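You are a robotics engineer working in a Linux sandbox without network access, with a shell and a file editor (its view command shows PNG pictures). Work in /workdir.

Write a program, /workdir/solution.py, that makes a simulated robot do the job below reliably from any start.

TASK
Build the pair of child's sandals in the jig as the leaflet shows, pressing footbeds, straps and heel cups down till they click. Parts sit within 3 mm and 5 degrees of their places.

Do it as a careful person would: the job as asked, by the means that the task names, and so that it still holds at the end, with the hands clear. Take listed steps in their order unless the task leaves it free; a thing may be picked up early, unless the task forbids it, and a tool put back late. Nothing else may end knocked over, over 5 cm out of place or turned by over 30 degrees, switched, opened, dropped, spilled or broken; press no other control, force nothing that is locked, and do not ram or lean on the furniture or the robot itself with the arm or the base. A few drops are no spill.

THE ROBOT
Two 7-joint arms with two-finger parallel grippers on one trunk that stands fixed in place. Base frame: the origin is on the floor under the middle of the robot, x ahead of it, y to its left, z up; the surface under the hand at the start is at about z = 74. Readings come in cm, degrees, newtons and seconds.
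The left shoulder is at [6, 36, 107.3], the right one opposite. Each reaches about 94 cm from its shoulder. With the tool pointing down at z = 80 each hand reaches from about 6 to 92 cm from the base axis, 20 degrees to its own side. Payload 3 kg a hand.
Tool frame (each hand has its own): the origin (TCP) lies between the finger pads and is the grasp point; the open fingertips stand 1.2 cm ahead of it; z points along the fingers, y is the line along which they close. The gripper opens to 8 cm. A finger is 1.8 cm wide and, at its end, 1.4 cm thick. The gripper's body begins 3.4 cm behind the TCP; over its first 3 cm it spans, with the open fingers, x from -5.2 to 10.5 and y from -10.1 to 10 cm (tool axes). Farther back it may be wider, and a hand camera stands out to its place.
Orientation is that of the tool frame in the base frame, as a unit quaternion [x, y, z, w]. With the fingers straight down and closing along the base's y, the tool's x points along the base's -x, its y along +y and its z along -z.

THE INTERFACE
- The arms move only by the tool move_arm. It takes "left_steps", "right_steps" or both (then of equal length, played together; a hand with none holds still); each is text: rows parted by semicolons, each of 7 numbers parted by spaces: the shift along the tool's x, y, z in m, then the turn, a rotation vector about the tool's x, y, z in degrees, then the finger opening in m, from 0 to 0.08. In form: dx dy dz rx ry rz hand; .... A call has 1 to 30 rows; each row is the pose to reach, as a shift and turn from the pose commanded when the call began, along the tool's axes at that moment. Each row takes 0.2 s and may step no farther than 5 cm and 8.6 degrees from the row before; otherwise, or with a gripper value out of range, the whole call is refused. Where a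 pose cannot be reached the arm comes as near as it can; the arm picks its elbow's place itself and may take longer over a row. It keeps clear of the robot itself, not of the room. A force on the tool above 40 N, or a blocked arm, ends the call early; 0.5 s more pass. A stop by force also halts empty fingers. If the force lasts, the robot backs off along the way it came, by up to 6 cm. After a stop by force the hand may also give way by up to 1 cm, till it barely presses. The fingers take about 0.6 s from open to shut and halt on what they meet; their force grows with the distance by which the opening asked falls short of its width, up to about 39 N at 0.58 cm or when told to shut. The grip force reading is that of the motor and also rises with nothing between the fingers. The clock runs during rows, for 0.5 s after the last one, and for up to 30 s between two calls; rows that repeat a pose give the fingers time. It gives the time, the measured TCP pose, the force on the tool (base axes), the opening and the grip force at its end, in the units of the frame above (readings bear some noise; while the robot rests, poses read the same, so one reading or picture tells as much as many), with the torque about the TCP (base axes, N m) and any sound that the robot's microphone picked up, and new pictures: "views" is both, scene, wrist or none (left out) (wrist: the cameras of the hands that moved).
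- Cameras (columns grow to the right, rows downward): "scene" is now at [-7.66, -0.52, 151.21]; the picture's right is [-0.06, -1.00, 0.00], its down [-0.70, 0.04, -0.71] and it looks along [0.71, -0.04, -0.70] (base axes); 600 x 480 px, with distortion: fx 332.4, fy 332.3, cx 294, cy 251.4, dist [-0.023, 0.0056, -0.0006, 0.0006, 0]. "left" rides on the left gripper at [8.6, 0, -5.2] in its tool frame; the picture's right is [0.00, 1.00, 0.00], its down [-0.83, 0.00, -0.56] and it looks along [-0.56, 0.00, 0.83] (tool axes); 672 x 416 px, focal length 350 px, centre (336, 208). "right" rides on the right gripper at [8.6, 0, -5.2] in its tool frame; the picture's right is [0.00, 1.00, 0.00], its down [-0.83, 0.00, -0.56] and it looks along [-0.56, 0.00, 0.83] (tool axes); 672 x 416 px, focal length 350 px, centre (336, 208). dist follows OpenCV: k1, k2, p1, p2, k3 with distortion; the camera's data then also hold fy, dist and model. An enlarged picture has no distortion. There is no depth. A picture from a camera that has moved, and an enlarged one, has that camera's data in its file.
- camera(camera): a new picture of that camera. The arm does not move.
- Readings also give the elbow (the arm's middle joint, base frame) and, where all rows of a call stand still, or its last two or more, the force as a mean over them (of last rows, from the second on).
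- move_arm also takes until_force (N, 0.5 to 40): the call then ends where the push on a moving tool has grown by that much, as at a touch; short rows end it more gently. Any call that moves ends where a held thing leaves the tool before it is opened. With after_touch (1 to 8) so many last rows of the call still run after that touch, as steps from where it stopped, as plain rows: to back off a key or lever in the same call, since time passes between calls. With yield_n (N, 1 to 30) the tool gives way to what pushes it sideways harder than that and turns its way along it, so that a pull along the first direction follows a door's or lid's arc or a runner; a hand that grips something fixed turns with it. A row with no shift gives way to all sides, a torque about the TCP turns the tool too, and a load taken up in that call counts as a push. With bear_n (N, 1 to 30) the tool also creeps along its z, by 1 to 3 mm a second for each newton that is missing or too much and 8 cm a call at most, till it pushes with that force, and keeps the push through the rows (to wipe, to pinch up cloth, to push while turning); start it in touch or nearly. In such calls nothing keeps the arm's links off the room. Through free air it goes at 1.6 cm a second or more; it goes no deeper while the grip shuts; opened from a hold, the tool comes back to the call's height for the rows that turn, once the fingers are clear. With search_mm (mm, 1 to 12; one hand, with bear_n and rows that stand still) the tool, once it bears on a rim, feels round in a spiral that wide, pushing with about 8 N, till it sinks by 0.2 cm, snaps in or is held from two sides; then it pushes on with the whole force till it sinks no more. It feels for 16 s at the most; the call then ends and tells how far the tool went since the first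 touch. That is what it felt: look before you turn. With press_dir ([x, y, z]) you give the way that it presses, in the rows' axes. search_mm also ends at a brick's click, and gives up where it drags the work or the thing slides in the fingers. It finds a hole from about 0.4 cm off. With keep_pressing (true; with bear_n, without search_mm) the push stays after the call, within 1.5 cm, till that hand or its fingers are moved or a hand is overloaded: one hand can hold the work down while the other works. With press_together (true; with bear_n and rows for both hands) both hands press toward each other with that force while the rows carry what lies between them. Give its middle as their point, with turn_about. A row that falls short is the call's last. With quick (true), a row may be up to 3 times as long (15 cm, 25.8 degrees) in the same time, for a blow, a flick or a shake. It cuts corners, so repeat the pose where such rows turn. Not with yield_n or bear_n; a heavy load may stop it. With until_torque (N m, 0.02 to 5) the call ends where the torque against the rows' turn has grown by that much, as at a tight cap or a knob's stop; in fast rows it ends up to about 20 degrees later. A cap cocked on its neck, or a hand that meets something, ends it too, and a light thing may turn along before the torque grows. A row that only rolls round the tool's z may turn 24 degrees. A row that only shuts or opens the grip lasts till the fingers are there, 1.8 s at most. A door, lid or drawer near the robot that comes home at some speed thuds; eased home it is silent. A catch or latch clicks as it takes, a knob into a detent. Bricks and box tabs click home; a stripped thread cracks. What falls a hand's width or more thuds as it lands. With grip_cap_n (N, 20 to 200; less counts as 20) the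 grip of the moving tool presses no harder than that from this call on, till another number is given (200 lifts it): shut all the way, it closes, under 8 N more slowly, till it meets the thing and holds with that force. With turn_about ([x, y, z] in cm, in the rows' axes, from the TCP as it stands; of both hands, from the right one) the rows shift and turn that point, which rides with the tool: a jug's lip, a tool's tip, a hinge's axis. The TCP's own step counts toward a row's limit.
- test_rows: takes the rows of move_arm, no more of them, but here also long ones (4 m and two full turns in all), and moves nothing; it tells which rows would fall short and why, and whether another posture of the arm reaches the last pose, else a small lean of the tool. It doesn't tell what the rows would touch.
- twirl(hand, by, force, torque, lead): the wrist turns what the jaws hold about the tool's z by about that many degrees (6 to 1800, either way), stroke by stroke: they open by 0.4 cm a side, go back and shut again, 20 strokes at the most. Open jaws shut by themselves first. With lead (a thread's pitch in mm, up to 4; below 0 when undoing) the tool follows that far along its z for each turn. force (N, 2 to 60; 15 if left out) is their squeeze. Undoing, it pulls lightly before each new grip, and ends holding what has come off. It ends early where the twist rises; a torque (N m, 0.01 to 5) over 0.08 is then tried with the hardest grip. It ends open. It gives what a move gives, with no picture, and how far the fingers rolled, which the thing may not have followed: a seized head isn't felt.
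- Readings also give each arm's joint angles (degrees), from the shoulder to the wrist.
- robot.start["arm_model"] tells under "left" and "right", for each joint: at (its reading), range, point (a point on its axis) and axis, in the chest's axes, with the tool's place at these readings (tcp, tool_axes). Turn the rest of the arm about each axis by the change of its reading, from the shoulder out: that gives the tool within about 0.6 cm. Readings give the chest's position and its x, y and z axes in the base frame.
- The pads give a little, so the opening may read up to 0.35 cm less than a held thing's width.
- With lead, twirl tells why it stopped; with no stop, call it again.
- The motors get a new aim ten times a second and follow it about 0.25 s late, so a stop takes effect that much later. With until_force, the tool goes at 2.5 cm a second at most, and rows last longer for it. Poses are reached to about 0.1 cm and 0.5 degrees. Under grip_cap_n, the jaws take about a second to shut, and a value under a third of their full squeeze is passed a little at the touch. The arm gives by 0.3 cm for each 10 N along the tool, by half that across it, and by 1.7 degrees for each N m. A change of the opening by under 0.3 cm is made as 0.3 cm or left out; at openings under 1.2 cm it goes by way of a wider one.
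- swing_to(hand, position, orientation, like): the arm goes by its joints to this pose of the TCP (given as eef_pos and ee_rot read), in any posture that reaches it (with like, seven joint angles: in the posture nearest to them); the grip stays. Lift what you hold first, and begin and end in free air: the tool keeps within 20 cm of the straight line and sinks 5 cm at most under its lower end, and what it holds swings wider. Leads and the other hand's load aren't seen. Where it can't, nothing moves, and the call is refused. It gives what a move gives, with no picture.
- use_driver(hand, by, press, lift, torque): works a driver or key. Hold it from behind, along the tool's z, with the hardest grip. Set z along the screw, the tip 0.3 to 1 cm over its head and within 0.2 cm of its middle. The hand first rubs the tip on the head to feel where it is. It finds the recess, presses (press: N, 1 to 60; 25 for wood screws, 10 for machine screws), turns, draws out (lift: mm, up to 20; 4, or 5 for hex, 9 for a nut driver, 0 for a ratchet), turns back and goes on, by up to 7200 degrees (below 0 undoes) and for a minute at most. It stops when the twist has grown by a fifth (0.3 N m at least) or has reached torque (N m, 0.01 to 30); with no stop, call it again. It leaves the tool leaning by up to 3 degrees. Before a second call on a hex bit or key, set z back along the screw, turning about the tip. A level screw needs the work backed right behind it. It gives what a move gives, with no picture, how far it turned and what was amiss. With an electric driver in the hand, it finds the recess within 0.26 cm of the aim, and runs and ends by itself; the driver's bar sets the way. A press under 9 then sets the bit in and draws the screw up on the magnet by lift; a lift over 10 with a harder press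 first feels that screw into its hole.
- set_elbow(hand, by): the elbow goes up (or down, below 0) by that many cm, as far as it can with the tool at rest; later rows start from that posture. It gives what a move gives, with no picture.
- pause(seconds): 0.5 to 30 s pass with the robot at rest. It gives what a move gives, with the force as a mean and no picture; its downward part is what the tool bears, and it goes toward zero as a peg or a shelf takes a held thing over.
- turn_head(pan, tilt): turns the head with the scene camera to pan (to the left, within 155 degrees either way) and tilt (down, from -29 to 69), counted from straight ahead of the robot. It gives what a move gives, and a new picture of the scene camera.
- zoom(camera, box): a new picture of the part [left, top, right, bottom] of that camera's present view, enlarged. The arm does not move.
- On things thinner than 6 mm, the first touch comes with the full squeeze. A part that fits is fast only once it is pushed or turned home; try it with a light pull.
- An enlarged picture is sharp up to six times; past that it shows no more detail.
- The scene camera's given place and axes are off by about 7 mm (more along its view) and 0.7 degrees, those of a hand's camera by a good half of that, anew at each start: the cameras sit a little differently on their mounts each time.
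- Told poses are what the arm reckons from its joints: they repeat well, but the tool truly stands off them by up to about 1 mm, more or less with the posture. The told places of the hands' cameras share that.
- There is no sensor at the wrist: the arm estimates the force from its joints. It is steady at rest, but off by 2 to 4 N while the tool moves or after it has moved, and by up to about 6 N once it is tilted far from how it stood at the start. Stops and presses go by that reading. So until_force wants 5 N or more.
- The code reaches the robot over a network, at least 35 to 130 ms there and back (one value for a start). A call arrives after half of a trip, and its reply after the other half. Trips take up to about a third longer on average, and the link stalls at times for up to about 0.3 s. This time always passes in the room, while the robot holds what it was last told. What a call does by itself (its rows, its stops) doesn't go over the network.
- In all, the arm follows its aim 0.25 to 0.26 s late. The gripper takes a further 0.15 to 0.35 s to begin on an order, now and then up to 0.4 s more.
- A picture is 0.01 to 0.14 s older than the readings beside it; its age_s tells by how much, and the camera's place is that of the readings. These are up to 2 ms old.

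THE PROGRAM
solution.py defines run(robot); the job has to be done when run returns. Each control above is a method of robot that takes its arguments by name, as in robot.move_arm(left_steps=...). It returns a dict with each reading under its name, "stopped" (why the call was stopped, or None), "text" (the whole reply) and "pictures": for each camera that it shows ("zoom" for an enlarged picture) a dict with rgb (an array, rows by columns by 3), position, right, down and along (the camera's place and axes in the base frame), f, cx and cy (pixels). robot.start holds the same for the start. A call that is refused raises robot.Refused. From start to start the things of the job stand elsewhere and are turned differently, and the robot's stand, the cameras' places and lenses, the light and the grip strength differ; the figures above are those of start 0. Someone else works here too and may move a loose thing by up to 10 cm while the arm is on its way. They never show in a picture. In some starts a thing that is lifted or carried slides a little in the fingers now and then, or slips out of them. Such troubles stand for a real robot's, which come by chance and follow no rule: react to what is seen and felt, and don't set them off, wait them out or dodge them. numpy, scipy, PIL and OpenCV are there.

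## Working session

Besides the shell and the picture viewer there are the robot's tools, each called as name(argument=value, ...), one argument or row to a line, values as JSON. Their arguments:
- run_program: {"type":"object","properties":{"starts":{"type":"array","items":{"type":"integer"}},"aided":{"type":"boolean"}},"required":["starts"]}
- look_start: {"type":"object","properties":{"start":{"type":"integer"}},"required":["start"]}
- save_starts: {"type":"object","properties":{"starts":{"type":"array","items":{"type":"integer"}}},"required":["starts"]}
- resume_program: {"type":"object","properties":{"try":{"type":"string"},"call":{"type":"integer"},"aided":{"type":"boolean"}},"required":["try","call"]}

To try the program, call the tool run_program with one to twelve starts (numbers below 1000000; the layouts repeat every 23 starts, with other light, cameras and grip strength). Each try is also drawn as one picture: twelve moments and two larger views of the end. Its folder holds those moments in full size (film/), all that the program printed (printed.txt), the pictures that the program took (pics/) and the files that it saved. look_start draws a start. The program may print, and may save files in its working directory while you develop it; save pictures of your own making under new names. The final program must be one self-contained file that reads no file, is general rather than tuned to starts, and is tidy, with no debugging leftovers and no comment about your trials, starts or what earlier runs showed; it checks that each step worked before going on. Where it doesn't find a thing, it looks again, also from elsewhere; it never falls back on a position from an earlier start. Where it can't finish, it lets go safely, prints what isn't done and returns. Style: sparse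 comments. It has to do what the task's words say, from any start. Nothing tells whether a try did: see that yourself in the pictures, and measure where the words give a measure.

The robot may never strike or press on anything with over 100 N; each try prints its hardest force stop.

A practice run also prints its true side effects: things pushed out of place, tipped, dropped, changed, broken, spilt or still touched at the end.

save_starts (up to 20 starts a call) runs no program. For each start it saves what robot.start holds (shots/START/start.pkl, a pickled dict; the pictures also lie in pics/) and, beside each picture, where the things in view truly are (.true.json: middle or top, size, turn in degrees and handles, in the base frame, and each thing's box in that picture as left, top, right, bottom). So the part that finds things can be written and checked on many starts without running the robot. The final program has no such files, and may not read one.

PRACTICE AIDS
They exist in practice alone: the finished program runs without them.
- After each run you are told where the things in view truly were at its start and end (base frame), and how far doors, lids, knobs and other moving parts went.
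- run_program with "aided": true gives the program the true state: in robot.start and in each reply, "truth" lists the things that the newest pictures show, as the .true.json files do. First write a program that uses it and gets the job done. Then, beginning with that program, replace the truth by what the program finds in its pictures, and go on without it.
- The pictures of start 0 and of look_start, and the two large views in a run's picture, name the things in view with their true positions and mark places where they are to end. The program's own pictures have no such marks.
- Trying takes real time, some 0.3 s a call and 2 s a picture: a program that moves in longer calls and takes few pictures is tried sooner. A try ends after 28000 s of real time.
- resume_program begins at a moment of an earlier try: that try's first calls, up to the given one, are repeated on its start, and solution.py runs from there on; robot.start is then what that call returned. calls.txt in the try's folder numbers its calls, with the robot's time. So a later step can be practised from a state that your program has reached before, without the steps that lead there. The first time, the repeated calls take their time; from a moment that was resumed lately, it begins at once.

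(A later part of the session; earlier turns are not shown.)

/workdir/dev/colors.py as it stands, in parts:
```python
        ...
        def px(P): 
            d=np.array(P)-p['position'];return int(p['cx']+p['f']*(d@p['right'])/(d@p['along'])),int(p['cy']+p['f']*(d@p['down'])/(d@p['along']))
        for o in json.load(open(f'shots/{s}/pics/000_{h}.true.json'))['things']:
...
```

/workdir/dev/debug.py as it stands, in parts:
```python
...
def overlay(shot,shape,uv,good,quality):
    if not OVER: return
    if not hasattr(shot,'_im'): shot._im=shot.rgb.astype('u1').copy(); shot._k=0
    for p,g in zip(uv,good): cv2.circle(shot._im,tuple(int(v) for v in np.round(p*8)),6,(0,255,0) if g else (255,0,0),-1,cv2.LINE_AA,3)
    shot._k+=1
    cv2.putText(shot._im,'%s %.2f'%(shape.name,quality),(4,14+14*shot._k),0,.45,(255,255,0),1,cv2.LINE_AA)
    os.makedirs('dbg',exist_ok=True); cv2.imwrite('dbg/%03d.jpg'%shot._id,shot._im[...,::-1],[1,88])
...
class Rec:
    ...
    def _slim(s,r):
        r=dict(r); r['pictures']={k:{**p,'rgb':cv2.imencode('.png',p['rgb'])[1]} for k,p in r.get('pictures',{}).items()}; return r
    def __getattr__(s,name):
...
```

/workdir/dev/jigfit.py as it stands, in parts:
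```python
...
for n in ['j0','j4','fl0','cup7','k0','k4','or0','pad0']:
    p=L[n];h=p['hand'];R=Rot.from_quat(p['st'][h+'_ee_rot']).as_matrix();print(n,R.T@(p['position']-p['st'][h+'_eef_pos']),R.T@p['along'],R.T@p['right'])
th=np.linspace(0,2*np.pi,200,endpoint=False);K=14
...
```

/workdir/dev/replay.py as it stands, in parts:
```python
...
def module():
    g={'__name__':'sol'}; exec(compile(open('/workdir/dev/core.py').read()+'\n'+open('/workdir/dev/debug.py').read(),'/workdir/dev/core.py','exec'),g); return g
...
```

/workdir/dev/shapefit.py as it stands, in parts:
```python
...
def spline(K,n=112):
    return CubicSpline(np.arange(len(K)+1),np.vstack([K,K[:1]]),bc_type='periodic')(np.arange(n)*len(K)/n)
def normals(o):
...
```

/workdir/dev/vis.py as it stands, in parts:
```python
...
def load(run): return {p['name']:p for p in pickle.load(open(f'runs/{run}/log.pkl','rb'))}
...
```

```bash
cd /workdir; cat > dev/core.py <<'E'
"""Builds a pair of sandals in their jig. Lengths are in cm, angles in degrees, poses 4 x 4."""
from collections import namedtuple
from itertools import product

import cv2
import numpy as np
from numpy.linalg import inv, norm
from scipy.interpolate import CubicSpline
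from scipy.ndimage import gaussian_filter1d
from scipy.optimize import least_squares
from scipy.spatial.transform import Rotation


class Trouble(Exception):
    """A step did not work."""


# ---------------------------------------------------------------- poses

def frame(x=0.0, y=0.0, z=0.0, yaw=0.0):
    c, s = np.cos(np.radians(yaw)), np.sin(np.radians(yaw))
    return np.array([[c, -s, 0, x], [s, c, 0, y], [0, 0, 1, z], [0, 0, 0, 1]])


def twist(six):
    pose = frame(*six[:3])
    pose[:3, :3] = cv2.Rodrigues(np.radians(np.array(six[3:], float)))[0]
    return pose


def untwist(pose):
    return np.r_[pose[:3, 3], Rotation.from_matrix(pose[:3, :3]).as_rotvec(degrees=True)]


def pitch(angle):
    return twist([0, 0, 0, 0, angle, 0])


def apply(pose, points):
    return points @ pose[:3, :3].T + pose[:3, 3]


def raised(pose, by):
    return frame(z=by) @ pose


def heading(pose):
    return np.degrees(np.arctan2(pose[1, 0], pose[0, 0]))


def wrap(angle, middle=0.0):
    return (angle - middle + 180) % 360 - 180 + middle


def apart(a, b):
    """Distance and angle between two poses."""
    six = untwist(inv(a) @ b)
    return norm(six[:3]), norm(six[3:])


DOWN = np.diag([-1.0, 1, -1, 1])


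def tool_pose(place, yaw=0.0, tilt=0.0, spin=0.0):
    """Fingers down, leaning ahead by tilt; a spin of 180 puts the camera on the far side."""
    return frame(*place, yaw) @ pitch(-tilt) @ frame(yaw=spin) @ DOWN


def lean_and_spin(tool):
    axis = np.cross([0, 0, -1], tool[:3, 2])
    lean = axis / (norm(axis) + 1e-12) * np.degrees(np.arctan2(norm(axis), -tool[2, 2]))
    return lean, heading(twist([0, 0, 0, *-lean]) @ tool @ DOWN)


# ---------------------------------------------------------------- shapes
# A shape is a union of convex pieces, x toward the toe, z up from its foot.

class Shape:
    def __init__(self, name, colour, pieces, faces=(), tint=None, lines=(), outlined=True,
                 turns=(0,), extras=()):
        self.name, self.colour, self.pieces = name, colour, list(pieces)
        self.faces, self.tint, self.lines, self.outlined = faces, tint, lines, outlined
        self.turns = [frame(yaw=turn) for turn in turns]
        self.solid = self.pieces + list(extras)
        self.points = np.vstack(self.pieces)
        self.middle = (self.points.min(0) + self.points.max(0)) / 2
        self.radius = norm(self.points - self.middle, axis=1).max()
        self.height = np.vstack(self.solid)[:, 2].max()


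def level(flat, z):
    return np.c_[flat, np.full(len(flat), z)]


def disc(x, y, radius, z, count=32):
    turn = np.arange(count) * 2 * np.pi / count
    return level(np.c_[x + radius * np.cos(turn), y + radius * np.sin(turn)], z)


def oblong(x, y, length, width, z):
    return level(np.array([[-1, -1], [1, -1], [1, 1], [-1, 1]]) * [length / 2, width / 2] + [x, y], z)


def block(xs, ys, zs):
    return np.array(list(product(xs, ys, zs)), float)


def post(x, y, *rings):
    return np.vstack([disc(x, y, radius, z, 12 if radius < 0.5 else 32) for radius, z in rings])


LEFT_SOLE = [
    (8.03, -0.07), (7.79, 0.99), (7.18, 1.9), (6.22, 2.6), (4.88, 3.05), (3.19, 3.23), (1.47, 3.2),
    (-0.36, 3.05), (-2.29, 2.86), (-4.13, 2.77), (-5.91, 2.62), (-6.86, 2.33), (-7.61, 1.7),
    (-7.98, 0.95), (-8.08, -0.27), (-7.9, -1.19), (-7.29, -2.02), (-6.4, -2.48), (-4.97, -2.66),
    (-3.26, -2.69), (-1.41, -2.79), (0.37, -2.98), (2.15, -3.15), (3.85, -3.14), (5.56, -2.99),
    (6.67, -2.6), (7.44, -1.98), (7.92, -1.04)]
PINS = [(7.23, 2.6), (7.44, -2.75), (3.6, 3.67), (3.57, -3.64), (-5.95, 3.12), (-5.92, -3.1), (-8.57, 0)]
BOARD, OUTSOLE, POCKET, FOOTBED, TAB = 0.8, 1.0, 0.4, 1.2, 0.84
HEEL, CUP, INSTEP, TOE, SPACING = -5.2, -5.3, -0.6, 3.6, 5.2


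def sole_outline(side, inset=0.0):
    """Anticlockwise from the toe; side is 1 for the left foot and -1 for the right."""
    knots = np.array(LEFT_SOLE + LEFT_SOLE[:1])
    curve = CubicSpline(np.arange(len(knots)), knots, bc_type="periodic")
    at = side * np.arange(112) / 4
    along = curve(at, 1) / norm(curve(at, 1), axis=1, keepdims=True)
    return (curve(at) + inset * along[:, ::-1] * [-1, 1]) * [1, side]


def sole_slices(side, *rings):
    stack = np.stack([level(sole_outline(side, inset), z) for z, inset in rings], 1)
    cuts = [0, 22, 25, 28, 31, 34, 37, 40, 56]
    return [stack[np.r_[a:b + 1, -b:1 - a]].reshape(-1, 3) for a, b in zip(cuts, cuts[1:])]


def outsole_shape(side, foot):
    faces = [level(sole_outline(side), OUTSOLE), disc(HEEL, 0, 1.335, OUTSOLE)[::-1]]
    return Shape(foot + " outsole", "white", sole_slices(side, (0, 0.1), (0.2, 0), (OUTSOLE, 0)),
                 faces, (0, 0.5, 0.5), outlined=False, extras=[post(6.3, 0, (0.35, OUTSOLE), (0.3, 1.6))])


def footbed_shape(side, foot):
    holes = [disc(HEEL, 0, 1.035, FOOTBED), oblong(-7.45, 0, 0.37, 1.07, FOOTBED)]
    for x, y, length in (TOE, 2.5, 1.67), (INSTEP, 2.255, 1.67), (CUP, 2.1, 0.87):
        holes += [oblong(x, sign * y, length, 0.37, FOOTBED) for sign in (1, -1)]
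    return Shape(foot + " footbed", "yellow", sole_slices(side, (0, 0), (1.07, 0), (FOOTBED, 0.13)),
                 [hole[::-1] for hole in holes], (1, 0.5, -0.5))


def tab(x, y, length, yaw=0):
    rings = [oblong(0, 0, length - 0.15, 0.09, 0)] + [oblong(0, 0, length, 0.305, z) for z in (0.19, TAB)]
    return apply(frame(x, y, 0, yaw), np.vstack(rings))


def arch(half, rise, leg, power, width):
    """A rounded band over a superellipse that rises in z from z = 0, on two straight legs."""
    turn = np.linspace(0, np.pi, 17)
    path = np.c_[half * np.sign(np.cos(turn)) * abs(np.cos(turn)) ** (2 / power),
                 rise * abs(np.sin(turn)) ** (2 / power)]
    path = np.vstack([[half, -leg], path, [-half, -leg]])
    out = np.gradient(path, axis=0)[:, ::-1] * [1, -1]
    out[:2], out[-2:] = [1, 0], [-1, 0]
    out /= norm(out, axis=1, keepdims=True)
    section = np.vstack([block((width / 2 - a, a - width / 2), (b, -b), (0,))
                         for a, b in ((0, 0.03), (0.035, 0.11), (0.12, 0.146))])
    rings = [np.c_[section[:, 0], at + section[:, 1:2] * normal] for at, normal in zip(path, out)]
    return [np.vstack(pair) for pair in zip(rings, rings[1:])]


def strap_shape(name, colour, span, rise, top, extras=()):
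    band = [piece + [0, 0, top - rise] for piece in arch(span - 0.035, rise, top - rise - TAB, 2.28, 2.29)]
    return Shape(name, colour, band + [tab(0, y, 1.6) for y in (span, -span)], turns=(0, 180), extras=extras)


def cup_shape():
    wall = [apply(frame(0.035, 0, (3.4 + TAB) / 2) @ pitch(-90), piece)
            for piece in arch(2.095, 2.19, 0.66, 2.17, 3.4 - TAB)]
    return Shape("heel cup", "purple", wall + [tab(0, 2.1, 0.8), tab(0, -2.1, 0.8), tab(-2.15, 0, 1.0, 90)])


def jig_shape():
    corners = [disc(x, y, 0.6, z, 16) for x in (9.5, -9.7) for y in (9.9, -9.9) for z in (0, -BOARD)]
    lines = [level(sole_outline(side, 0.065) + [0, side * SPACING], 0) for side in (1, -1)]
    pins = [post(x, side * (y + SPACING), (0.4, 0), (0.4, 0.5), (0.25, 0.8)) for side in (1, -1) for x, y in PINS]
    return Shape("jig", "wood", [np.vstack(corners)], lines=lines, extras=pins)


JIG = jig_shape()
FEET = {1: "left", -1: "right"}
OUTSOLES = {side: outsole_shape(side, foot) for side, foot in FEET.items()}
FOOTBEDS = {side: footbed_shape(side, foot) for side, foot in FEET.items()}
PAD = Shape("heel pad", "blue", [post(0, 0, (1.19, 0), (1.3, 0.11), (1.3, 0.37)),
                                 post(0, 0, (1.0, 0.37), (1.0, 1.35), (0.82, 1.6))], turns=range(0, 360, 15))
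TOE_STRAP = strap_shape("toe strap", "pink", 2.5, 2.19, 3.41, [post(0, 0, (0.95, 3.4), (0.95, 3.75))])
INSTEP_STRAP = strap_shape("instep strap", "teal", 2.255, 3.1, 4.61)
HEEL_CUP = cup_shape()
LEAFLET = Shape("leaflet", "white", [block((z * 0.5, z * 0.5 + 2), (-21, 21), (z, z + 2)) for z in range(0, 26, 2)])

# One step of the leaflet: its part for each foot, the step whose part takes it, its seat on that
# part, how deep it goes in, whether it clicks, how high above its foot the fingertips hold it
# and where along it they may do so.
Step = namedtuple("Step", "shapes base seat depth clicks tip stations")
ALONG_SOLE = (-1, -2, -3, -4, 0, 1, 2, -5, -6, 3, 4)


def both(shape):
    return dict.fromkeys(FEET, shape)


STEPS = [
    Step(OUTSOLES, None, frame(), 0.8, False, 0.22, ALONG_SOLE),
    Step(both(PAD), 0, frame(HEEL, 0, OUTSOLE - POCKET), POCKET, False, 0.62, (0,)),
    Step(FOOTBEDS, 0, frame(0, 0, OUTSOLE), FOOTBED, True, 0.25, ALONG_SOLE),
    Step(both(TOE_STRAP), 2, frame(TOE, 0, FOOTBED - TAB), TAB, True, 1.1, (0,)),
    Step(both(INSTEP_STRAP), 2, frame(INSTEP, 0, FOOTBED - TAB), TAB, True, 1.1, (0,)),
    Step(both(HEEL_CUP), 2, frame(CUP, 0, FOOTBED - TAB), TAB, True, 1.3, (0,)),
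]
KINDS = [list(dict.fromkeys(step.shapes.values())) for step in STEPS]


class Thing:
    def __init__(self, shape, pose, quality=1.0):
        self.shape, self.pose, self.quality = shape, pose, quality

    @property
    def middle(self):
        return apply(self.pose, self.shape.middle)

    @property
    def points(self):
        return apply(self.pose, self.shape.points)

    @property
    def solid(self):
        return [apply(self.pose, piece) for piece in self.shape.solid]


# ---------------------------------------------------------------- the gripper, in its tool frame

CAMERA = np.array([[0, -0.827, -0.562, 8.6], [1, 0, 0, 0], [0, -0.562, 0.827, -5.28], [0, 0, 0, 1]])


def fingers(opening):
    tip = block((-0.9, 0.9), (0, 1.4), (-0.6, 1.2))
    shank = np.vstack([block((-1, 1), (0.7, 1.5), (-0.6,)), block((-1.1, 1.1), (1.0, 2.7), (-2.6, -3.4))])
    return [(piece + [0, opening / 2, 0]) * [1, sign, 1] for piece in (tip, shank) for sign in (1, -1)]


def finger_points(opening, closed):
    ys = np.linspace(closed / 2, opening / 2 + 1.4, 7)
    half = np.vstack([block(np.linspace(-0.9, 0.9, 5), ys, (1.2, -0.6)),
                      block((-1.1, 0, 1.1), (opening / 2 + 2.1,), (-1.5,)),
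                      block((-1.1, 0, 1.1), (opening / 2 + 2.7,), (-2.5,))])
    return np.vstack([half, half * [1, -1, 1]])


BODY = np.vstack([block((-2.3, 0, 2.3), np.linspace(-10, 10, 15), (-3.4,)),
                  block((-3.2, 3.2), np.linspace(-10.3, 10.3, 9), (-6.5, -10)),
                  block((-5.2, -3.6), (-1.7, 0, 1.7), (-4.7, -8.5)),
                  *[block((x,), (-1.7, 0, 1.7), (z,)) for x, z in ((9.6, -4.4), (7.6, -5.8), (11, -6.5), (5, -8))],
                  *[disc(0, 0, 6, z, 12) for z in (-13, -20, -28)]])


# ---------------------------------------------------------------- seeing

# Log red/green and log blue/green of each material, counted from neutral grey.
COLOURS = {"white": (0.0, 0.0), "table": (-0.15, 0.15), "blue": (-0.72, 0.35), "teal": (-0.68, 0.0),
           "pink": (0.27, 0.03), "purple": (0.16, 0.37), "yellow": (0.05, -0.38), "wood": (0.27, -0.48)}
OUTLINE, FACE, LINE = range(3)
Fit = namedtuple("Fit", "pose quality information")


def chroma(rgb):
    logs = np.log(rgb + 6)
    return np.stack([logs[..., 0] - logs[..., 1], logs[..., 2] - logs[..., 1]], -1)


def colour_cast(rgb):
    """The camera's tint, judged by the table top."""
    smooth = cv2.blur(rgb.astype(np.float32), (5, 5))[::3, ::3]
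    hues = chroma(smooth[smooth[..., 1] > 40]) - COLOURS["table"]
    cast = np.zeros(2)
    for radius in 0.16, 0.1, 0.06, 0.04:
        near = hues[norm(hues - cast, axis=1) < radius]
        if len(near) > 50:
            cast = np.median(near, axis=0)
    return cast


def fill(canvas, corners, value=1):
    hull = cv2.convexHull(np.clip(corners, -2e4, 2e4).astype(np.float32))
    cv2.fillConvexPoly(canvas, np.round(hull * 16).astype(np.int32), value, shift=4)


def grown(mask, pixels):
    size = 2 * max(1, int(round(pixels))) + 1
    return cv2.dilate(mask, cv2.getStructuringElement(cv2.MORPH_ELLIPSE, (size, size)))


def lookup(image, uv, outside=0):
    col, row = np.round(uv).astype(int).T
    inside = (col >= 0) & (col < image.shape[1]) & (row >= 0) & (row < image.shape[0])
    return np.where(inside, image[row * inside, col * inside], outside)


class Shot:
    """A picture of a hand's camera."""

    def __init__(self, picture, arm):
        self.rgb = picture["rgb"].astype(np.float32)
        self.f, self.centre = picture["f"], np.array([picture["cx"], picture["cy"]])
        self.told = frame(*picture["position"])
        axes = np.stack([picture["right"], picture["down"], picture["along"]], 1)
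        self.told[:3, :3] = Rotation.from_matrix(axes).as_matrix()
        self.camera = self.told @ arm.mount
        self.view = inv(self.camera)
        self.cast = arm.cast
        self.fingers = self.cover([apply(arm.pose, piece) for piece in fingers(arm.width)], 0.016 * self.f)
        self.classes = None

    def project(self, points):
        seen = apply(self.view, points)
        return self.centre + self.f * seen[..., :2] / np.maximum(seen[..., 2:], 0.5)

    def scale(self, point):
        return self.f / max(apply(self.view, point)[2], 1)

    def ground(self, uv, z):
        ray = self.camera[:3, :3] @ [*(uv - self.centre) / self.f, 1]
        return self.camera[:3, 3] + ray * (z - self.camera[2, 3]) / min(ray[2], -0.05)

    def cover(self, pieces, margin=0):
        mask = np.zeros(self.rgb.shape[:2], np.uint8)
        for piece in pieces:
            if apply(self.view, piece)[:, 2].max() > 1:
                fill(mask, self.project(piece))
        return grown(mask, margin) if margin else mask

    def hidden(self, things):
        return self.fingers | self.cover([piece for thing in things for piece in thing.solid], 4)

    def likeness(self, rgb):
        hue = chroma(rgb) - self.cast.astype(np.float32)
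        weights = {}
        for name, pure in COLOURS.items():
            pure = np.float32(pure)
            share = np.clip(hue @ pure / (pure @ pure + 1e-9), 0.62, 1.6)
            weights[name] = np.exp(-((hue - share[..., None] * pure) ** 2).sum(-1) / 0.006) + 1e-30
        total = sum(weights.values())
        weights["white"] *= rgb[..., 1] > 70
        return {name: weight / total for name, weight in weights.items()}

    def mask(self, colour):
        if self.classes is None:
            self.classes = self.likeness(cv2.GaussianBlur(self.rgb, (0, 0), 0.9))
        return (self.classes[colour] > 0.5).astype(np.uint8)

    def edges(self, shape, pose, hidden):
        """Points on the shape's visible edges, with their outward normals in the picture and their kind."""
        canvas = np.zeros(2 * np.array(self.rgb.shape[:2]), np.uint8)
        loops = [(face, FACE) for face in shape.faces] + [(line, LINE) for line in shape.lines]
        for piece in shape.pieces if shape.outlined else ():
            uv = self.project(apply(pose, piece))
            loops.append((piece[cv2.convexHull(uv.astype(np.float32), returnPoints=False)[:, 0]], OUTLINE))
            fill(canvas, 2 * uv + 0.5)
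        spacing = np.clip(self.scale(apply(pose, shape.middle)) * 0.1, 1.5, 5)
        rows = []
        for loop, kind in loops:
            uv = self.project(apply(pose, loop))
            run = np.roll(uv, -1, 0) - uv
            length = norm(run, axis=1) + 1e-9
            marks = np.r_[0, np.cumsum(length)]
            at = np.arange(spacing / 2, marks[-1], max(spacing, marks[-1] / 600))
            i = np.searchsorted(marks, at) - 1
            part = ((at - marks[i]) / length[i])[:, None]
            normal = run[i, ::-1] / length[i, None] * ([1, -1] if kind == OUTLINE else [-1, 1])
            points = loop[i] + (np.roll(loop, -1, 0)[i] - loop[i]) * part
            rows.append(np.c_[points, normal, np.full(len(i), kind)])
        points, normal, kind = np.split(np.vstack(rows), [3, 5], axis=1)
        uv, kind = self.project(apply(pose, points)), kind[:, 0]
        keep = (lookup(hidden, uv + 3 * normal, 1) == 0) & (lookup(hidden, uv - 3 * normal, 1) == 0)
        for out in 1.2, 3.5:
            keep &= (kind != OUTLINE) | (lookup(canvas, 2 * (uv + out * normal) + 0.5) == 0)
        return points[keep], normal[keep], kind[keep]

    def search(self, shape, uv, normal, kind, reach):
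        """How far along each normal the edge lies in the picture, and whether there is one."""
        step = 0.5 if reach < 8 else 1.0
        count = int(reach / step) + 1
        offsets = np.arange(-count - 8, count + 9) * step
        spots = (uv[:, None] + normal[:, None] * offsets[:, None]).astype(np.float32)
        side = (normal[:, None, ::-1] * [1, -1]).astype(np.float32)
        strip = sum(cv2.remap(self.rgb, spots + k * side, None, cv2.INTER_LINEAR,
                              borderMode=cv2.BORDER_REPLICATE) for k in (-1, 0, 1)) / 3
        slope = gaussian_filter1d(strip, 0.8 / step, axis=1, order=1) / step
        like = gaussian_filter1d(self.likeness(strip)[shape.colour], 0.7 / step, axis=1)
        span = int(2 / step)
        gate = np.clip(np.roll(like, span, 1) - np.roll(like, -span, 1), 0, 1)
        score = gate * np.sqrt(norm(slope, axis=2) + (reach > 6) * 3) / 0.6
        if shape.faces:
            score[kind == FACE] = -(slope @ np.float32(shape.tint))[kind == FACE] / 1.5
        if shape.lines:
            ridge = gaussian_filter1d(np.log(strip[..., 0] + 10), 1 / step, axis=1, order=2) / step ** 2
            score[kind == LINE] = ridge[kind == LINE] / 0.02
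        score, offsets = score[:, 8:-8], offsets[8:-8]
        best = (score * (1 - 0.3 * abs(offsets) / offsets[-1]))[:, 1:-1].argmax(1) + 1
        before, peak, after = (score[np.arange(len(best)), best + k] for k in (-1, 0, 1))
        shift = 0.5 * (before - after) / np.minimum(before - 2 * peak + after, -1e-6)
        return offsets[best] + step * np.clip(shift, -1.5, 1.5), (peak > 1) & (abs(shift) < 2)

    def fit(self, shape, pose, spread, hidden=None, pivot=None, reach=0.5):
        """Moves the shape onto its edges; spread is the leeway of its six freedoms in the pivot's axes."""
        hidden = np.zeros_like(self.fingers) if hidden is None else hidden
        pivot = pose if pivot is None else pivot
        local, six, prior = inv(pivot) @ pose, np.zeros(6), np.diag(np.array(spread, float) ** -2)
        scale = self.scale(apply(pose, shape.middle))
        for window in np.geomspace(max(reach * scale, 2.5), 2.5, 5):
            points, normal, kind = self.edges(shape, pivot @ twist(six) @ local, hidden)
            if len(points) < 25:
                return Fit(pose, 0.0, prior)
            points = apply(local, points)

            def across(six):
                return (self.project(apply(pivot @ twist(six), points)) * normal).sum(1)

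            offset, found = self.search(shape, self.project(apply(pivot @ twist(six), points)), normal, kind, window)
            if found.sum() < 15:
                return Fit(pose, 0.0, prior)
            base = across(six)
            slopes = np.stack([across(six + 1e-3 * axis) - base for axis in np.eye(6)], 1) / 1e-3
            change = np.zeros(6)
            for _ in range(8):
                miss = slopes @ change - offset
                noise = max(0.4, 0.012 * scale, 1.5 * np.median(abs(miss[found])))
                weight = found / (noise ** 2 + miss ** 2) * min(1, 120 / found.sum())
                information = slopes.T @ (slopes * weight[:, None]) + prior
                change -= np.linalg.solve(information, slopes.T @ (weight * miss) + prior @ (six + change))
            six = six + change
        good = found & (abs(miss) < max(0.7, 0.035 * scale))
        overlay(self, shape, self.project(apply(pivot @ twist(six), points)), good, good.mean())  #DBG
        return Fit(pivot @ twist(six) @ local, good.mean(), information)

    def match(self, shape, blob, hidden, floor, yaws):
        """The pose on the floor whose silhouette covers most of the blob and least else."""
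        rows, cols = np.nonzero(blob)
        spot = self.ground(np.array([cols.mean(), rows.mean()]), floor + shape.middle[2])
        scale = self.scale(spot)
        shrink = min(1, 32 / (shape.radius * scale))
        half = int(1.25 * shape.radius * scale * shrink) + 4
        votes = cv2.resize(np.float32(blob * 2.0 - 1) * (hidden == 0), None, fx=shrink, fy=shrink,
                           interpolation=cv2.INTER_AREA)
        votes = np.pad(votes, half)
        left, top = int(cols.min() * shrink), int(rows.min() * shrink)
        votes = votes[top:int(rows.max() * shrink) + 2 * half + 2, left:int(cols.max() * shrink) + 2 * half + 2]
        best = (-np.inf, None)
        for yaw in yaws:
            pose = frame(*spot[:2], floor, yaw) @ frame(*-shape.middle[:2])
            inside = np.zeros((2 * half + 1, 2 * half + 1), np.uint8)
            for piece in shape.pieces:
                fill(inside, (self.project(apply(pose, piece)) - self.project(spot)) * shrink + half)
            kernel = np.float32(2 * inside) - grown(inside, 3)
            _, score, _, at = cv2.minMaxLoc(cv2.matchTemplate(votes, kernel / abs(kernel).sum(), cv2.TM_CCORR))
            if score > best[0]:
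                shift = self.ground((np.add(at, (left, top)) + 0.5) / shrink - 0.5, spot[2]) - spot
                best = (score, frame(*shift) @ pose)
        return best

    def detect(self, shapes, hidden, floor):
        """All things of these shapes, which look alike, that stand on the floor."""
        shape = shapes[0]
        mask = self.mask(shape.colour) & (hidden == 0)
        count, labels, stats, middles = cv2.connectedComponentsWithStats(
            cv2.morphologyEx(mask, cv2.MORPH_CLOSE, np.ones((3, 3))))
        yaws = np.arange(0, 360 / len(shape.turns), 15 if shape.radius < 5 else 7.5)
        things = []
        for label in np.argsort(-stats[1:, 4])[:6] + 1:
            spot = self.ground(middles[label], floor)
            area = (self.scale(spot) * shape.radius) ** 2
            if not 0.2 * area < stats[label, 4] < 9 * area or not 40 < spot[0] < 110 or abs(spot[1]) > 70:
                continue
            blob = np.uint8(labels == label)
            for _ in range(2):
                score, pose = self.match(shape, blob, hidden, floor, yaws)
                if score < 0.3:
                    break
                fits = [Thing(s, *self.fit(s, pose, (1, 1, 0.15, 0.2, 0.2, 15), hidden, reach=0.8)[:2]) for s in shapes]
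                thing = max(fits, key=lambda t: t.quality)
                if thing.quality > 0.45:
                    things.append(thing)
                blob[self.cover(thing.solid, 3) > 0] = 0
                if blob.sum() < 0.25 * area:
                    break
        return things


# ---------------------------------------------------------------- free space

class Relief:
    """Height map of the table with the things on it."""
    CELL, CORNER, SIZE = 0.2, np.array([30.0, -75.0]), (750, 500)

    def __init__(self, floor, things):
        heights = np.full(self.SIZE, floor, np.float32)
        for piece in sorted((piece for thing in things for piece in thing.solid), key=lambda p: p[:, 2].max()):
            fill(heights, self.cells(piece), float(piece[:, 2].max()))
        self.maps = {0: heights}

    def cells(self, points):
        return (points[:, :2] - self.CORNER) / self.CELL

    def gap(self, points, margin):
        """How far the points stay above everything within the margin around them."""
        if margin not in self.maps:
            self.maps[margin] = grown(self.maps[0], margin / self.CELL)
        return (points[:, 2] - lookup(self.maps[margin], self.cells(points))).min()


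# ---------------------------------------------------------------- moving

class Arm:
    def __init__(self, robot, side):
        self.robot, self.side, self.name = robot, side, FEET[side]
        self.shoulder = np.array(robot.start["chest position"]) + robot.start["arm_model"][self.name]["point"][0]
        self.mount = np.eye(4)
        self.cast = colour_cast(robot.start["pictures"][self.name]["rgb"])
        self.read(robot.start)
        self.aim, self.moves, self.opening = self.pose, 1, min(self.width, 8.0)
        self.clicks = 0
        self.held = None

    def read(self, reply):
        self.pose = frame(*reply[self.name + "_eef_pos"])
        self.pose[:3, :3] = Rotation.from_quat(reply[self.name + "_ee_rot"]).as_matrix()
        self.force = np.array(reply[self.name + "_force"])
        self.width = reply[self.name + "_width"]

    def roll(self, tool):
        """The spin that the wrist needs, counted from the plane of the arm."""
        out = tool[:2, 3] - self.shoulder[:2]
        bearing = np.degrees(np.arctan2(out[1], out[0]))
        return wrap(self.side * (lean_and_spin(tool)[1] - bearing), -45), bearing

    def stretch(self, tool):
        """The least distance from the shoulder to the wrist."""
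        out = tool[:3, 3] - 20.7 * tool[:3, 2] - self.shoulder
        along = out @ tool[:3, 2]
        return np.hypot(along, np.sqrt(out @ out - along ** 2) - 8.8)

    def strain(self, tool):
        stretch = self.stretch(tool)
        if stretch > 71.2:
            return np.inf
        roll = self.roll(tool)[0]
        if not -207 < roll < 115:
            return np.inf
        return max(0, stretch - 68) ** 2 + (max(0, -185 - roll, roll - 90) / 8) ** 2

    def line(self, start, goal, step=3.0):
        """Eased poses from start to goal, spinning the way that the wrist allows."""
        ends = []
        for tool in start, goal:
            roll, bearing = self.roll(tool)
            ends.append(np.r_[tool[:3, 3], lean_and_spin(tool)[0], self.side * roll + bearing])
        change = ends[1] - ends[0]
        count = int(max(norm(change[:3]) / step, (norm(change[3:6]) + abs(change[6])) / 5.4)) + 1
        shares = np.arange(1, count + 1) / count
        return [twist(at[:6]) @ frame(yaw=at[6]) @ DOWN
                for at in ends[0] + np.outer(shares ** 2 * (3 - 2 * shares), change)]

    def play(self, poses, **options):
        """Runs through the poses; returns why it stopped short, if it did."""
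        while poses:
            rows = []
            for pose in poses[:30]:
                row = untwist(inv(self.aim) @ pose)
                if norm(row[3:]) > 165:
                    break
                rows.append([*row[:3] / 100, *row[3:], self.opening / 100])
            text = "; ".join(" ".join("%.5f" % value for value in row) for row in rows)
            reply = self.robot.move_arm(**{self.name + "_steps": text}, **options)
            self.read(reply)
            self.clicks += "click" in reply["text"]
            if reply["stopped"]:
                self.aim, self.moves = self.pose, 0
                return reply["stopped"]
            self.aim, poses = poses[len(rows) - 1], poses[len(rows):]
        return None

    def settle(self):
        """In free air, lets the readings mend what is known of the commanded pose."""
        self.moves += 1
        miss = untwist(inv(self.aim) @ self.pose)
        if norm(miss[:3]) < 0.6 and norm(miss[3:]) < 2.5:
            self.aim = self.aim @ twist(miss * max(0.15, 1 / self.moves))

    def move(self, *goals, opening=None, step=3.0):
        self.opening = self.opening if opening is None else min(opening, 8.0)
        poses = [self.aim]
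        for goal in goals:
            poses += self.line(poses[-1], goal, step)
        stopped = self.play(poses[1:] + poses[-1:])
        if stopped:
            raise Trouble("the %s hand was stopped: %s" % (self.name, stopped))
        distance, angle = apart(self.pose, goals[-1])
        if distance > 0.6 or angle > 2.5:
            dbg("short", pp(self.pose), pp(goals[-1]))  #DBG
            self.aim, self.moves = self.pose, 0
            raise Trouble("the %s hand fell short" % self.name)
        self.settle()

    def feel(self, goal, force, step=0.25):
        """Goes toward the goal till it is there or meets that force; tells whether it met it."""
        return bool(self.play(self.line(self.aim, goal, step) + [goal], until_force=force))

    def grip(self, opening):
        self.opening = min(opening, 8.0)
        self.play([self.aim] * 3)

    def look(self, points=None):
        """A picture, enlarged round the points if there are any."""
        if points is not None:
            seen = apply(inv(self.pose @ CAMERA @ self.mount), points)
            uv = np.clip([336, 208] + 350 * seen[:, :2] / np.maximum(seen[:, 2:], 1), 0, [672, 416])
            low, high = np.maximum(uv.min(0) - 14, 0), np.minimum(uv.max(0) + 14, [672, 416])
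            if (high - low).min() > 40 and ((high - low) / [672, 416]).max() < 0.9:
                reply = self.robot.zoom(camera=self.name, box=[int(edge) for edge in (*low, *high)])
                return Shot(reply["pictures"]["zoom"], self)
        return Shot(self.robot.camera(camera=self.name)["pictures"][self.name], self)


def around(pose, length, width, top):
    return apply(pose, block((-length, length), (-width, width), (0, top)))


# ---------------------------------------------------------------- the job

Plan = namedtuple("Plan", "cost arm grip width opening source goal")
RESTING = (0.3, 0.3, 0.15, 0.15, 0.15, 2)


class Job:
    def __init__(self, robot):
        self.arms = [Arm(robot, side) for side in FEET]
        self.floor = 74.0
        self.jig = self.leaflet = None
        self.loose, self.placed = [], {}

    # ---- getting about

    def relief(self, without=None):
        things = [self.jig, self.leaflet, *self.loose, *self.placed.values()]
        return Relief(self.floor, [thing for thing in things if thing and thing is not without])

    def use(self, arm):
        for other in self.arms:
            if other is not arm:
                self.park(other)

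    def park(self, arm):
        rest = tool_pose((48, 38 * arm.side, self.floor + 26))
        if norm(arm.pose[:3, 3] - rest[:3, 3]) > 2:
            spin = arm.roll(arm.pose)[0] < -110
            self.travel(arm, rest @ frame(yaw=160 * arm.side * spin))

    def travel(self, arm, goal, opening=None):
        """Up, across and down, by a detour toward the robot where the direct way would go high."""
        relief = self.relief()
        points = np.vstack([finger_points(max(arm.width, opening or 0), 0), BODY])
        if arm.held:
            points = np.vstack([points, arm.held.points[::5]])
        start, routes = arm.aim, []
        for back in 0, 8, 16:
            stops = [start, goal]
            if back:
                stops[1:1] = [frame(-min(back, max(0, end[0, 3] - 52))) @ end for end in stops]
            way = [start] + [pose for a, b in zip(stops, stops[1:]) for pose in arm.line(a, b, 2)]
            ends = [relief.gap(apply(end, points), 1.5) for end in (start, goal)]
            gaps = np.array([relief.gap(apply(pose, points), 1.5) for pose in way])
            if gaps.min() > 1.2:
                routes.append((0.4 * back, stops[1:]))
                break
            cruise = max(pose[2, 3] + 1.8 - gap for pose, gap in zip(way, gaps))
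            lifted = [raised(stop, max(0, cruise - stop[2, 3])) for stop in stops]
            routes.append((0.4 * back + max(0, cruise - min(start[2, 3], goal[2, 3])), lifted + [goal]))
        arm.move(*min(routes, key=lambda route: route[0])[1], opening=opening, step=2.5 if arm.held else 3.2)

    def within_reach(self, arm, tool):
        while arm.stretch(tool) > 69.5:
            back = arm.shoulder - tool[:3, 3]
            tool = frame(*back / norm(back)) @ tool
        return tool

    # ---- finding things

    def overview(self, arm, x, y, yaw=0):
        self.use(arm)
        self.travel(arm, self.within_reach(arm, tool_pose((x, y, self.floor + 26), yaw, 12)), 8)
        return arm.look()

    def find_jig(self):
        for side, x, y in (-1, 56, -5), (1, 56, 10), (-1, 50, -25), (1, 50, 25):
            shot = self.overview(self.arms[side < 0], x, y)
            count, labels, stats, _ = cv2.connectedComponentsWithStats(
                cv2.morphologyEx(shot.mask("wood"), cv2.MORPH_CLOSE, np.ones((5, 5))))
            for label in np.argsort(-stats[1:, 4])[:3] + 1:
                _, pose = shot.match(JIG, np.uint8(labels == label), shot.fingers, self.floor + BOARD, range(-40, 41, 4))
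                found = shot.fit(JIG, pose, (1, 1, 0.5, 0.5, 0.5, 5), shot.fingers, reach=1.0)
                if found.quality > 0.5:
                    self.jig = Thing(JIG, frame(*found.pose[:2, 3], self.floor + BOARD, heading(found.pose)))
                    self.leaflet = self.find_leaflet(shot)
                    dbg("jig", pp(found.pose), found.quality, "leaflet", pp(self.leaflet.pose))  #DBG
                    return
        raise Trouble("the jig was not found")

    def find_leaflet(self, shot):
        """By the straight foot of the white card behind the jig."""
        xs, ys = np.arange(9, 32, 0.25), np.arange(-45, 45, 0.25)
        plane = self.jig.pose @ frame(z=-BOARD)
        grid = shot.project(apply(plane, block(xs, ys, (0,))))
        paper = lookup(shot.mask("white") & (shot.fingers == 0), grid).reshape(len(xs), len(ys)).astype(np.uint8)
        paper = cv2.morphologyEx(cv2.morphologyEx(paper, cv2.MORPH_CLOSE, np.ones((5, 5))), cv2.MORPH_OPEN, np.ones((9, 9)))
        first = paper.argmax(0)
        foot = np.c_[xs[first], ys][first > 0]
        best = (0, None, None)
        for yaw in range(-30, 31) if len(foot) else ():
            turned = apply(frame(yaw=-yaw), level(foot, 0))
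            near = abs(turned[:, :1] - turned[:, 0]) < 0.4
            row = near[near.sum(1).argmax()]
            if row.sum() > best[0]:
                best = (row.sum(), yaw, turned[row])
        count, yaw, points = best
        if count < 60:
            return Thing(LEAFLET, plane @ frame(12.5))
        low, high = np.percentile(points[:, 1], (1, 99))
        dbg("leaflet", count, low, high)  #DBG
        return Thing(LEAFLET, plane @ frame(yaw=yaw) @ frame(points[:, 0].mean() - 0.5, (low + high) / 2))

    def calibrate(self, arm):
        """Finds how the camera sits on its mount, from views of the jig all round."""
        self.use(arm)
        views = []
        for tilt, spin, distance in (10, 0, 30), (0, 0, 21), (12, 90, 25), (12, 180, 21), (28, 180, 27):
            tool = tool_pose((0, 0, 0), heading(self.jig.pose), tilt, -arm.side * spin)
            aimed = apply(tool @ CAMERA, np.array([0, -0.08, 1]) * distance)
            self.travel(arm, self.within_reach(arm, frame(*self.jig.pose[:3, 3] - aimed) @ tool), 8)
            shot = arm.look(self.jig.points)
            found = shot.fit(JIG, self.jig.pose, (2, 2, 2, 2, 2, 3), shot.fingers, reach=1.2)
            found = shot.fit(JIG, found.pose, (2, 2, 2, 2, 2, 3), shot.fingers, reach=0.3)
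            dbg("  view", pp(found.pose), found.quality)  #DBG
            if found.quality > 0.45:
                doubt = inv(found.information) + np.diag([0.03] * 3 + [0.04] * 3) ** 2
                views.append((shot.told, shot.view @ found.pose, np.linalg.cholesky(inv(doubt)).T))
        if len(views) < 3:
            raise Trouble("the %s camera did not see the jig well" % arm.name)

        def misses(x):
            seen = [weight @ untwist(inv(frame(*x[6:])) @ told @ twist(x[:6]) @ jig) for told, jig, weight in views]
            return np.r_[np.concatenate(seen), x[:6] / 0.4, (x[8] - self.floor - BOARD) / 0.15]

        start = np.r_[np.zeros(6), self.jig.pose[:3, 3], heading(self.jig.pose)]
        x = least_squares(misses, start, loss="soft_l1", f_scale=2).x
        arm.mount, self.jig.pose = twist(x[:6]), frame(*x[6:])
        dbg("calibrated", arm.name, x, np.std(misses(x)))  #DBG

    def wanted(self, index):
        return sum((index, side) not in self.placed for side in FEET)

    def lying(self, index):
        return [thing for thing in self.loose if thing.shape in KINDS[index]]

    def observe(self, shot, only=None):
        """Brings the list of loose parts up to date; returns those that this picture shows."""
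        hidden = shot.hidden([self.leaflet, *self.placed.values()])
        seen = []
        for index, shapes in enumerate(KINDS):
            if self.wanted(index) and only in (None, index):
                fresh = sorted(shot.detect(shapes, hidden, self.floor), key=lambda thing: -thing.quality)
                old = self.lying(index)
                keep = []
                for thing in fresh + old:
                    if all(norm(thing.middle - other.middle) > 2 for other in keep):
                        keep.append(thing)
                keep = keep[:self.wanted(index)]
                self.loose = [thing for thing in self.loose if thing not in old] + keep
                seen += [thing for thing in keep if thing in fresh]
        return seen

    def survey(self, indices):
        """Looks over the table, from more and more places till the parts of these steps are found."""
        for side, x, y, yaw in ((1, 54, 25, 0), (-1, 54, -30, 0), (-1, 56, -4, 0), (1, 48, 36, 0), (-1, 48, -45, 0),
                                (1, 66, 28, -35), (-1, 66, -32, 35), (1, 44, 5, 0)):
            if all(len(self.lying(index)) >= self.wanted(index) for index in indices):
                break
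            self.observe(self.overview(self.arms[side < 0], x, y, yaw))
        for t in self.loose: dbg("  ", t.shape.name, t.middle, heading(t.pose), t.quality)  #DBG

    # ---- planning

    def seat(self, index, side):
        step = STEPS[index]
        if step.base is None:
            return self.jig.pose @ frame(0, side * SPACING)
        return self.placed[step.base, side].pose @ step.seat

    @staticmethod
    def grips(step, shape):
        """Ways to hold a part: their cost, the tool's pose on the part and the part's width there."""
        for rank, station in enumerate(step.stations):
            span = shape.points[abs(shape.points[:, 0] - station) < 0.9 + 0.3 * (shape.radius < 5), 1]
            if shape is PAD:
                span = np.array([-1.0, 1.0])
            for tilt, spin in product(range(-40, 41, 5), (0, 180)):
                lift = 0.9 * (np.cos(np.radians(tilt)) + abs(np.sin(np.radians(tilt))))
                place = (station, (span.max() + span.min()) / 2, step.tip + lift)
                yield 0.5 * rank + (tilt / 10) ** 2, tool_pose(place, 0, tilt, spin) @ frame(z=-0.3), np.ptp(span)

    @staticmethod
    def stance(arm, relief, poses, grip, width, opening):
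        """The cheapest of these equal poses of a part to hold it at, and its cost."""
        best = (np.inf, None)
        for pose in poses:
            tool = pose @ grip
            cost = arm.strain(tool)
            if cost < best[0]:
                tips, body = apply(tool, finger_points(opening, width)), apply(tool, BODY)
                if relief.gap(tips, 0.2) > 0.1 and relief.gap(body, 0.8) > 0.4:
                    cost += 3 * (relief.gap(tips, 0.6) < 0.1) + 3 * (relief.gap(body, 2) < 1)
                    best = min(best, (cost + abs(arm.roll(tool)[0] + 60) / 200, pose), key=lambda b: b[0])
        return best

    def plan(self, step, shape, source, goal, relief, arms=None):
        best = Plan(np.inf, *[None] * 6)
        sources, goals = ([pose @ turn for turn in shape.turns] for pose in (source, goal))
        for (cost, grip, width), arm, play in product(self.grips(step, shape), arms or self.arms, (1.4, 0.6)):
            cost += 3 * (play < 1)
            if cost < best.cost:
                first, start = self.stance(arm, relief, sources, grip, width, width + play)
                if cost + first < best.cost:
                    second, end = self.stance(arm, relief, goals, grip, width, width + 0.7)
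                    if cost + first + second < best.cost:
                        best = Plan(cost + first + second, arm, grip, width, width + play, start, end)
        return best

    def stopovers(self, thing, relief):
        """Free places among the parts' first places, best those that both hands reach."""
        spots = []
        for x, y in product(np.arange(50, 82, 2.0), np.arange(-34, 35, 2.0)):
            pose = frame(x, y, self.floor, heading(self.jig.pose))
            if cv2.pointPolygonTest(self.field, (x, y), True) > thing.shape.radius / 2 - 2:
                outline = apply(pose, level(thing.shape.points[::3, :2], 0))
                if relief.gap(outline, 2.4) > -0.1:
                    spots.append((max(arm.stretch(raised(pose, 2) @ DOWN) for arm in self.arms), x, y, pose))
        chosen = []
        for _, _, _, pose in sorted(spots, key=lambda spot: spot[:3]):
            if len(chosen) < 8 and all(apart(pose, other)[0] > 4.5 for other in chosen):
                chosen.append(pose)
        return chosen

    def route(self, index, side, thing):
        """The cheapest way to the seat: its cost, its first leg and whether that leg is the only one."""
        step, goal, relief = STEPS[index], self.seat(index, side), self.relief(thing)
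        direct = self.plan(step, thing.shape, thing.pose, goal, relief)
        best = (direct.cost, direct, True)
        for spot in self.stopovers(thing, relief) if direct.cost > 16 else ():
            first = self.plan(step, thing.shape, thing.pose, spot, relief)
            if first.cost + 10 < best[0]:
                cost = first.cost + 10 + self.plan(step, thing.shape, spot, goal, relief).cost
                if cost < best[0]:
                    best = (cost, first, False)
        return best

    # ---- handling

    def close_look(self, arm, index, thing, tool, opening):
        self.travel(arm, tool, opening)
        seen = [t for t in self.observe(arm.look()) if t.shape in KINDS[index] and norm(t.middle - thing.middle) < 1.5]
        if not seen or seen[0].shape is not thing.shape:
            if thing in self.loose:
                self.loose.remove(thing)
            raise Trouble("the %s is not where it was" % thing.shape.name)
        return seen[0]

    def pick(self, index, thing, plan):
        arm, shape = plan.arm, thing.shape

        def grasp_at(pose):
            if shape is PAD:
                return frame(*pose[:2, 3], self.floor, heading(plan.source)) @ plan.grip
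            pose = min((pose @ turn for turn in shape.turns), key=lambda p: apart(p, plan.source)[1])
            return frame(*pose[:2, 3], self.floor, heading(pose)) @ plan.grip

        self.use(arm)
        thing = self.close_look(arm, index, thing, raised(grasp_at(thing.pose), 10), 8)
        arm.move(raised(grasp_at(thing.pose), max(3, shape.height)), opening=plan.opening)
        shot = arm.look(around(thing.pose, shape.radius, 4, shape.height))
        found = shot.fit(shape, thing.pose, RESTING, shot.fingers)
        dbg("pick", shape.name, arm.name, pp(thing.pose), thing.quality, pp(found.pose), found.quality)  #DBG
        if found.quality < 0.45:
            raise Trouble("the %s has moved" % shape.name)
        thing.pose = found.pose
        grasp = grasp_at(found.pose)
        arm.move(raised(grasp, max(3, shape.height) - 0.6))
        if arm.feel(grasp, 7, 0.4):
            raise Trouble("the fingers met something beside the %s" % shape.name)
        arm.grip(0)
        dbg("  width", arm.width, plan.width, "err", untwist(inv(grasp) @ arm.pose), arm.force)  #DBG
        if not -0.6 < arm.width - plan.width < 0.3:
            raise Trouble("the fingers did not get the %s" % shape.name)
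        self.loose.remove(thing)
        arm.held = Thing(shape, inv(plan.grip))
        arm.move(raised(grasp, 2.5), step=1.0)

    def check_grip(self, arm, shot, reach):
        """Sees how the part sits in the fingers."""
        held = arm.held
        found = shot.fit(held.shape, arm.pose @ held.pose, (0.3, 0.1, 0.3, 1.5, 3, 1.5), None, arm.pose, reach)
        dbg("  grip", untwist(inv(arm.pose) @ found.pose @ inv(held.pose)), found.quality, arm.width)  #DBG
        if found.quality < 0.4:
            raise Trouble("the %s is not in the fingers as it should be" % held.shape.name)
        held.pose = inv(arm.pose) @ found.pose
        return Thing(held.shape, found.pose)

    def check_base(self, index, side, shot, others=()):
        """Sees where the part lies that takes this step's part."""
        key = (STEPS[index].base, side)
        base = self.placed.get(key, self.jig)
        above = [t for k, t in self.placed.items() if base is self.jig or k[0] > key[0]]
        found = shot.fit(base.shape, base.pose, (0.15, 0.15, 0.1, 0.1, 0.1, 0.5), shot.hidden([*above, *others]), reach=0.3)
        dbg("  base", base.shape.name, untwist(inv(base.pose) @ found.pose), found.quality)  #DBG
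        if found.quality > 0.45:
            base.pose = found.pose
        return found.quality > 0.45

    def release(self, arm, width):
        arm.grip(width + 0.7)
        arm.held = None
        arm.move(raised(arm.pose, 1.5), raised(arm.pose, 8), step=1.5)

    def set_down(self, plan):
        arm = plan.arm
        self.travel(arm, raised(plan.goal @ inv(arm.held.pose), 2))
        self.check_grip(arm, arm.look(apply(arm.pose, arm.held.points)), 0.6)
        tool = plan.goal @ inv(arm.held.pose)
        arm.move(raised(tool, 0.8))
        arm.feel(raised(tool, -0.4), 5, 0.15)
        self.loose.append(Thing(arm.held.shape, plan.goal))
        self.release(arm, plan.width)

    def insert(self, index, side, plan):
        arm, step = plan.arm, STEPS[index]
        turn = inv(self.seat(index, side)) @ plan.goal

        def seated():
            return self.seat(index, side) @ turn @ inv(arm.held.pose)

        def inspect(reach):
            shot = arm.look(np.vstack([apply(arm.pose, arm.held.points), around(self.seat(index, side), 3, 4, 1)]))
            held = self.check_grip(arm, shot, reach)
            self.check_base(index, side, shot, [held])

        self.travel(arm, raised(seated(), step.depth + 2))
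        inspect(0.6)
        for attempt in range(4):
            arm.move(raised(seated(), step.depth + 0.8))
            inspect(0.3)
            tool = seated()
            for height in 0.5, 0.2:
                miss = (arm.pose[:2, 3] - tool[:2, 3]) * 0.6 * (height < 0.4)
                aim = frame(*-miss) @ tool
                arm.play([raised(aim, step.depth + height)] * 2)
                dbg("  at", height, untwist(inv(self.seat(index, side)) @ arm.pose @ arm.held.pose @ inv(turn)), arm.force)  #DBG
            clicks = arm.clicks
            met = arm.feel(raised(aim, -0.6), 8, 0.12)
            left = arm.pose[2, 3] - tool[2, 3]
            dbg("  in", met, untwist(inv(self.seat(index, side)) @ arm.pose @ arm.held.pose @ inv(turn)), arm.force)  #DBG
            if left < step.depth * 0.6:
                if step.clicks and arm.clicks == clicks:
                    met = arm.feel(raised(aim, -1.8), 28, 0.12)
                    dbg("  pressed", met, untwist(inv(self.seat(index, side)) @ arm.pose @ arm.held.pose @ inv(turn)), arm.force)  #DBG
                self.placed[index, side] = Thing(arm.held.shape, self.seat(index, side))
                self.release(arm, plan.width)
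                return
        raise Trouble("the %s would not go in" % arm.held.shape.name)

    def verify(self, arm, index, side):
        thing = self.placed[index, side]
        shot = arm.look(around(thing.pose, thing.shape.radius + 1, 4, thing.shape.height))
        self.check_base(index, side, shot)
        found = shot.fit(thing.shape, self.seat(index, side), (0.3, 0.3, 0.3, 2, 2, 2), shot.fingers)
        dbg("verify", thing.shape.name, side, untwist(inv(self.seat(index, side)) @ found.pose), found.quality)  #DBG
        if found.quality > 0.45 and index in (0, 2):
            thing.pose = frame(*found.pose[:3, 3], heading(found.pose))

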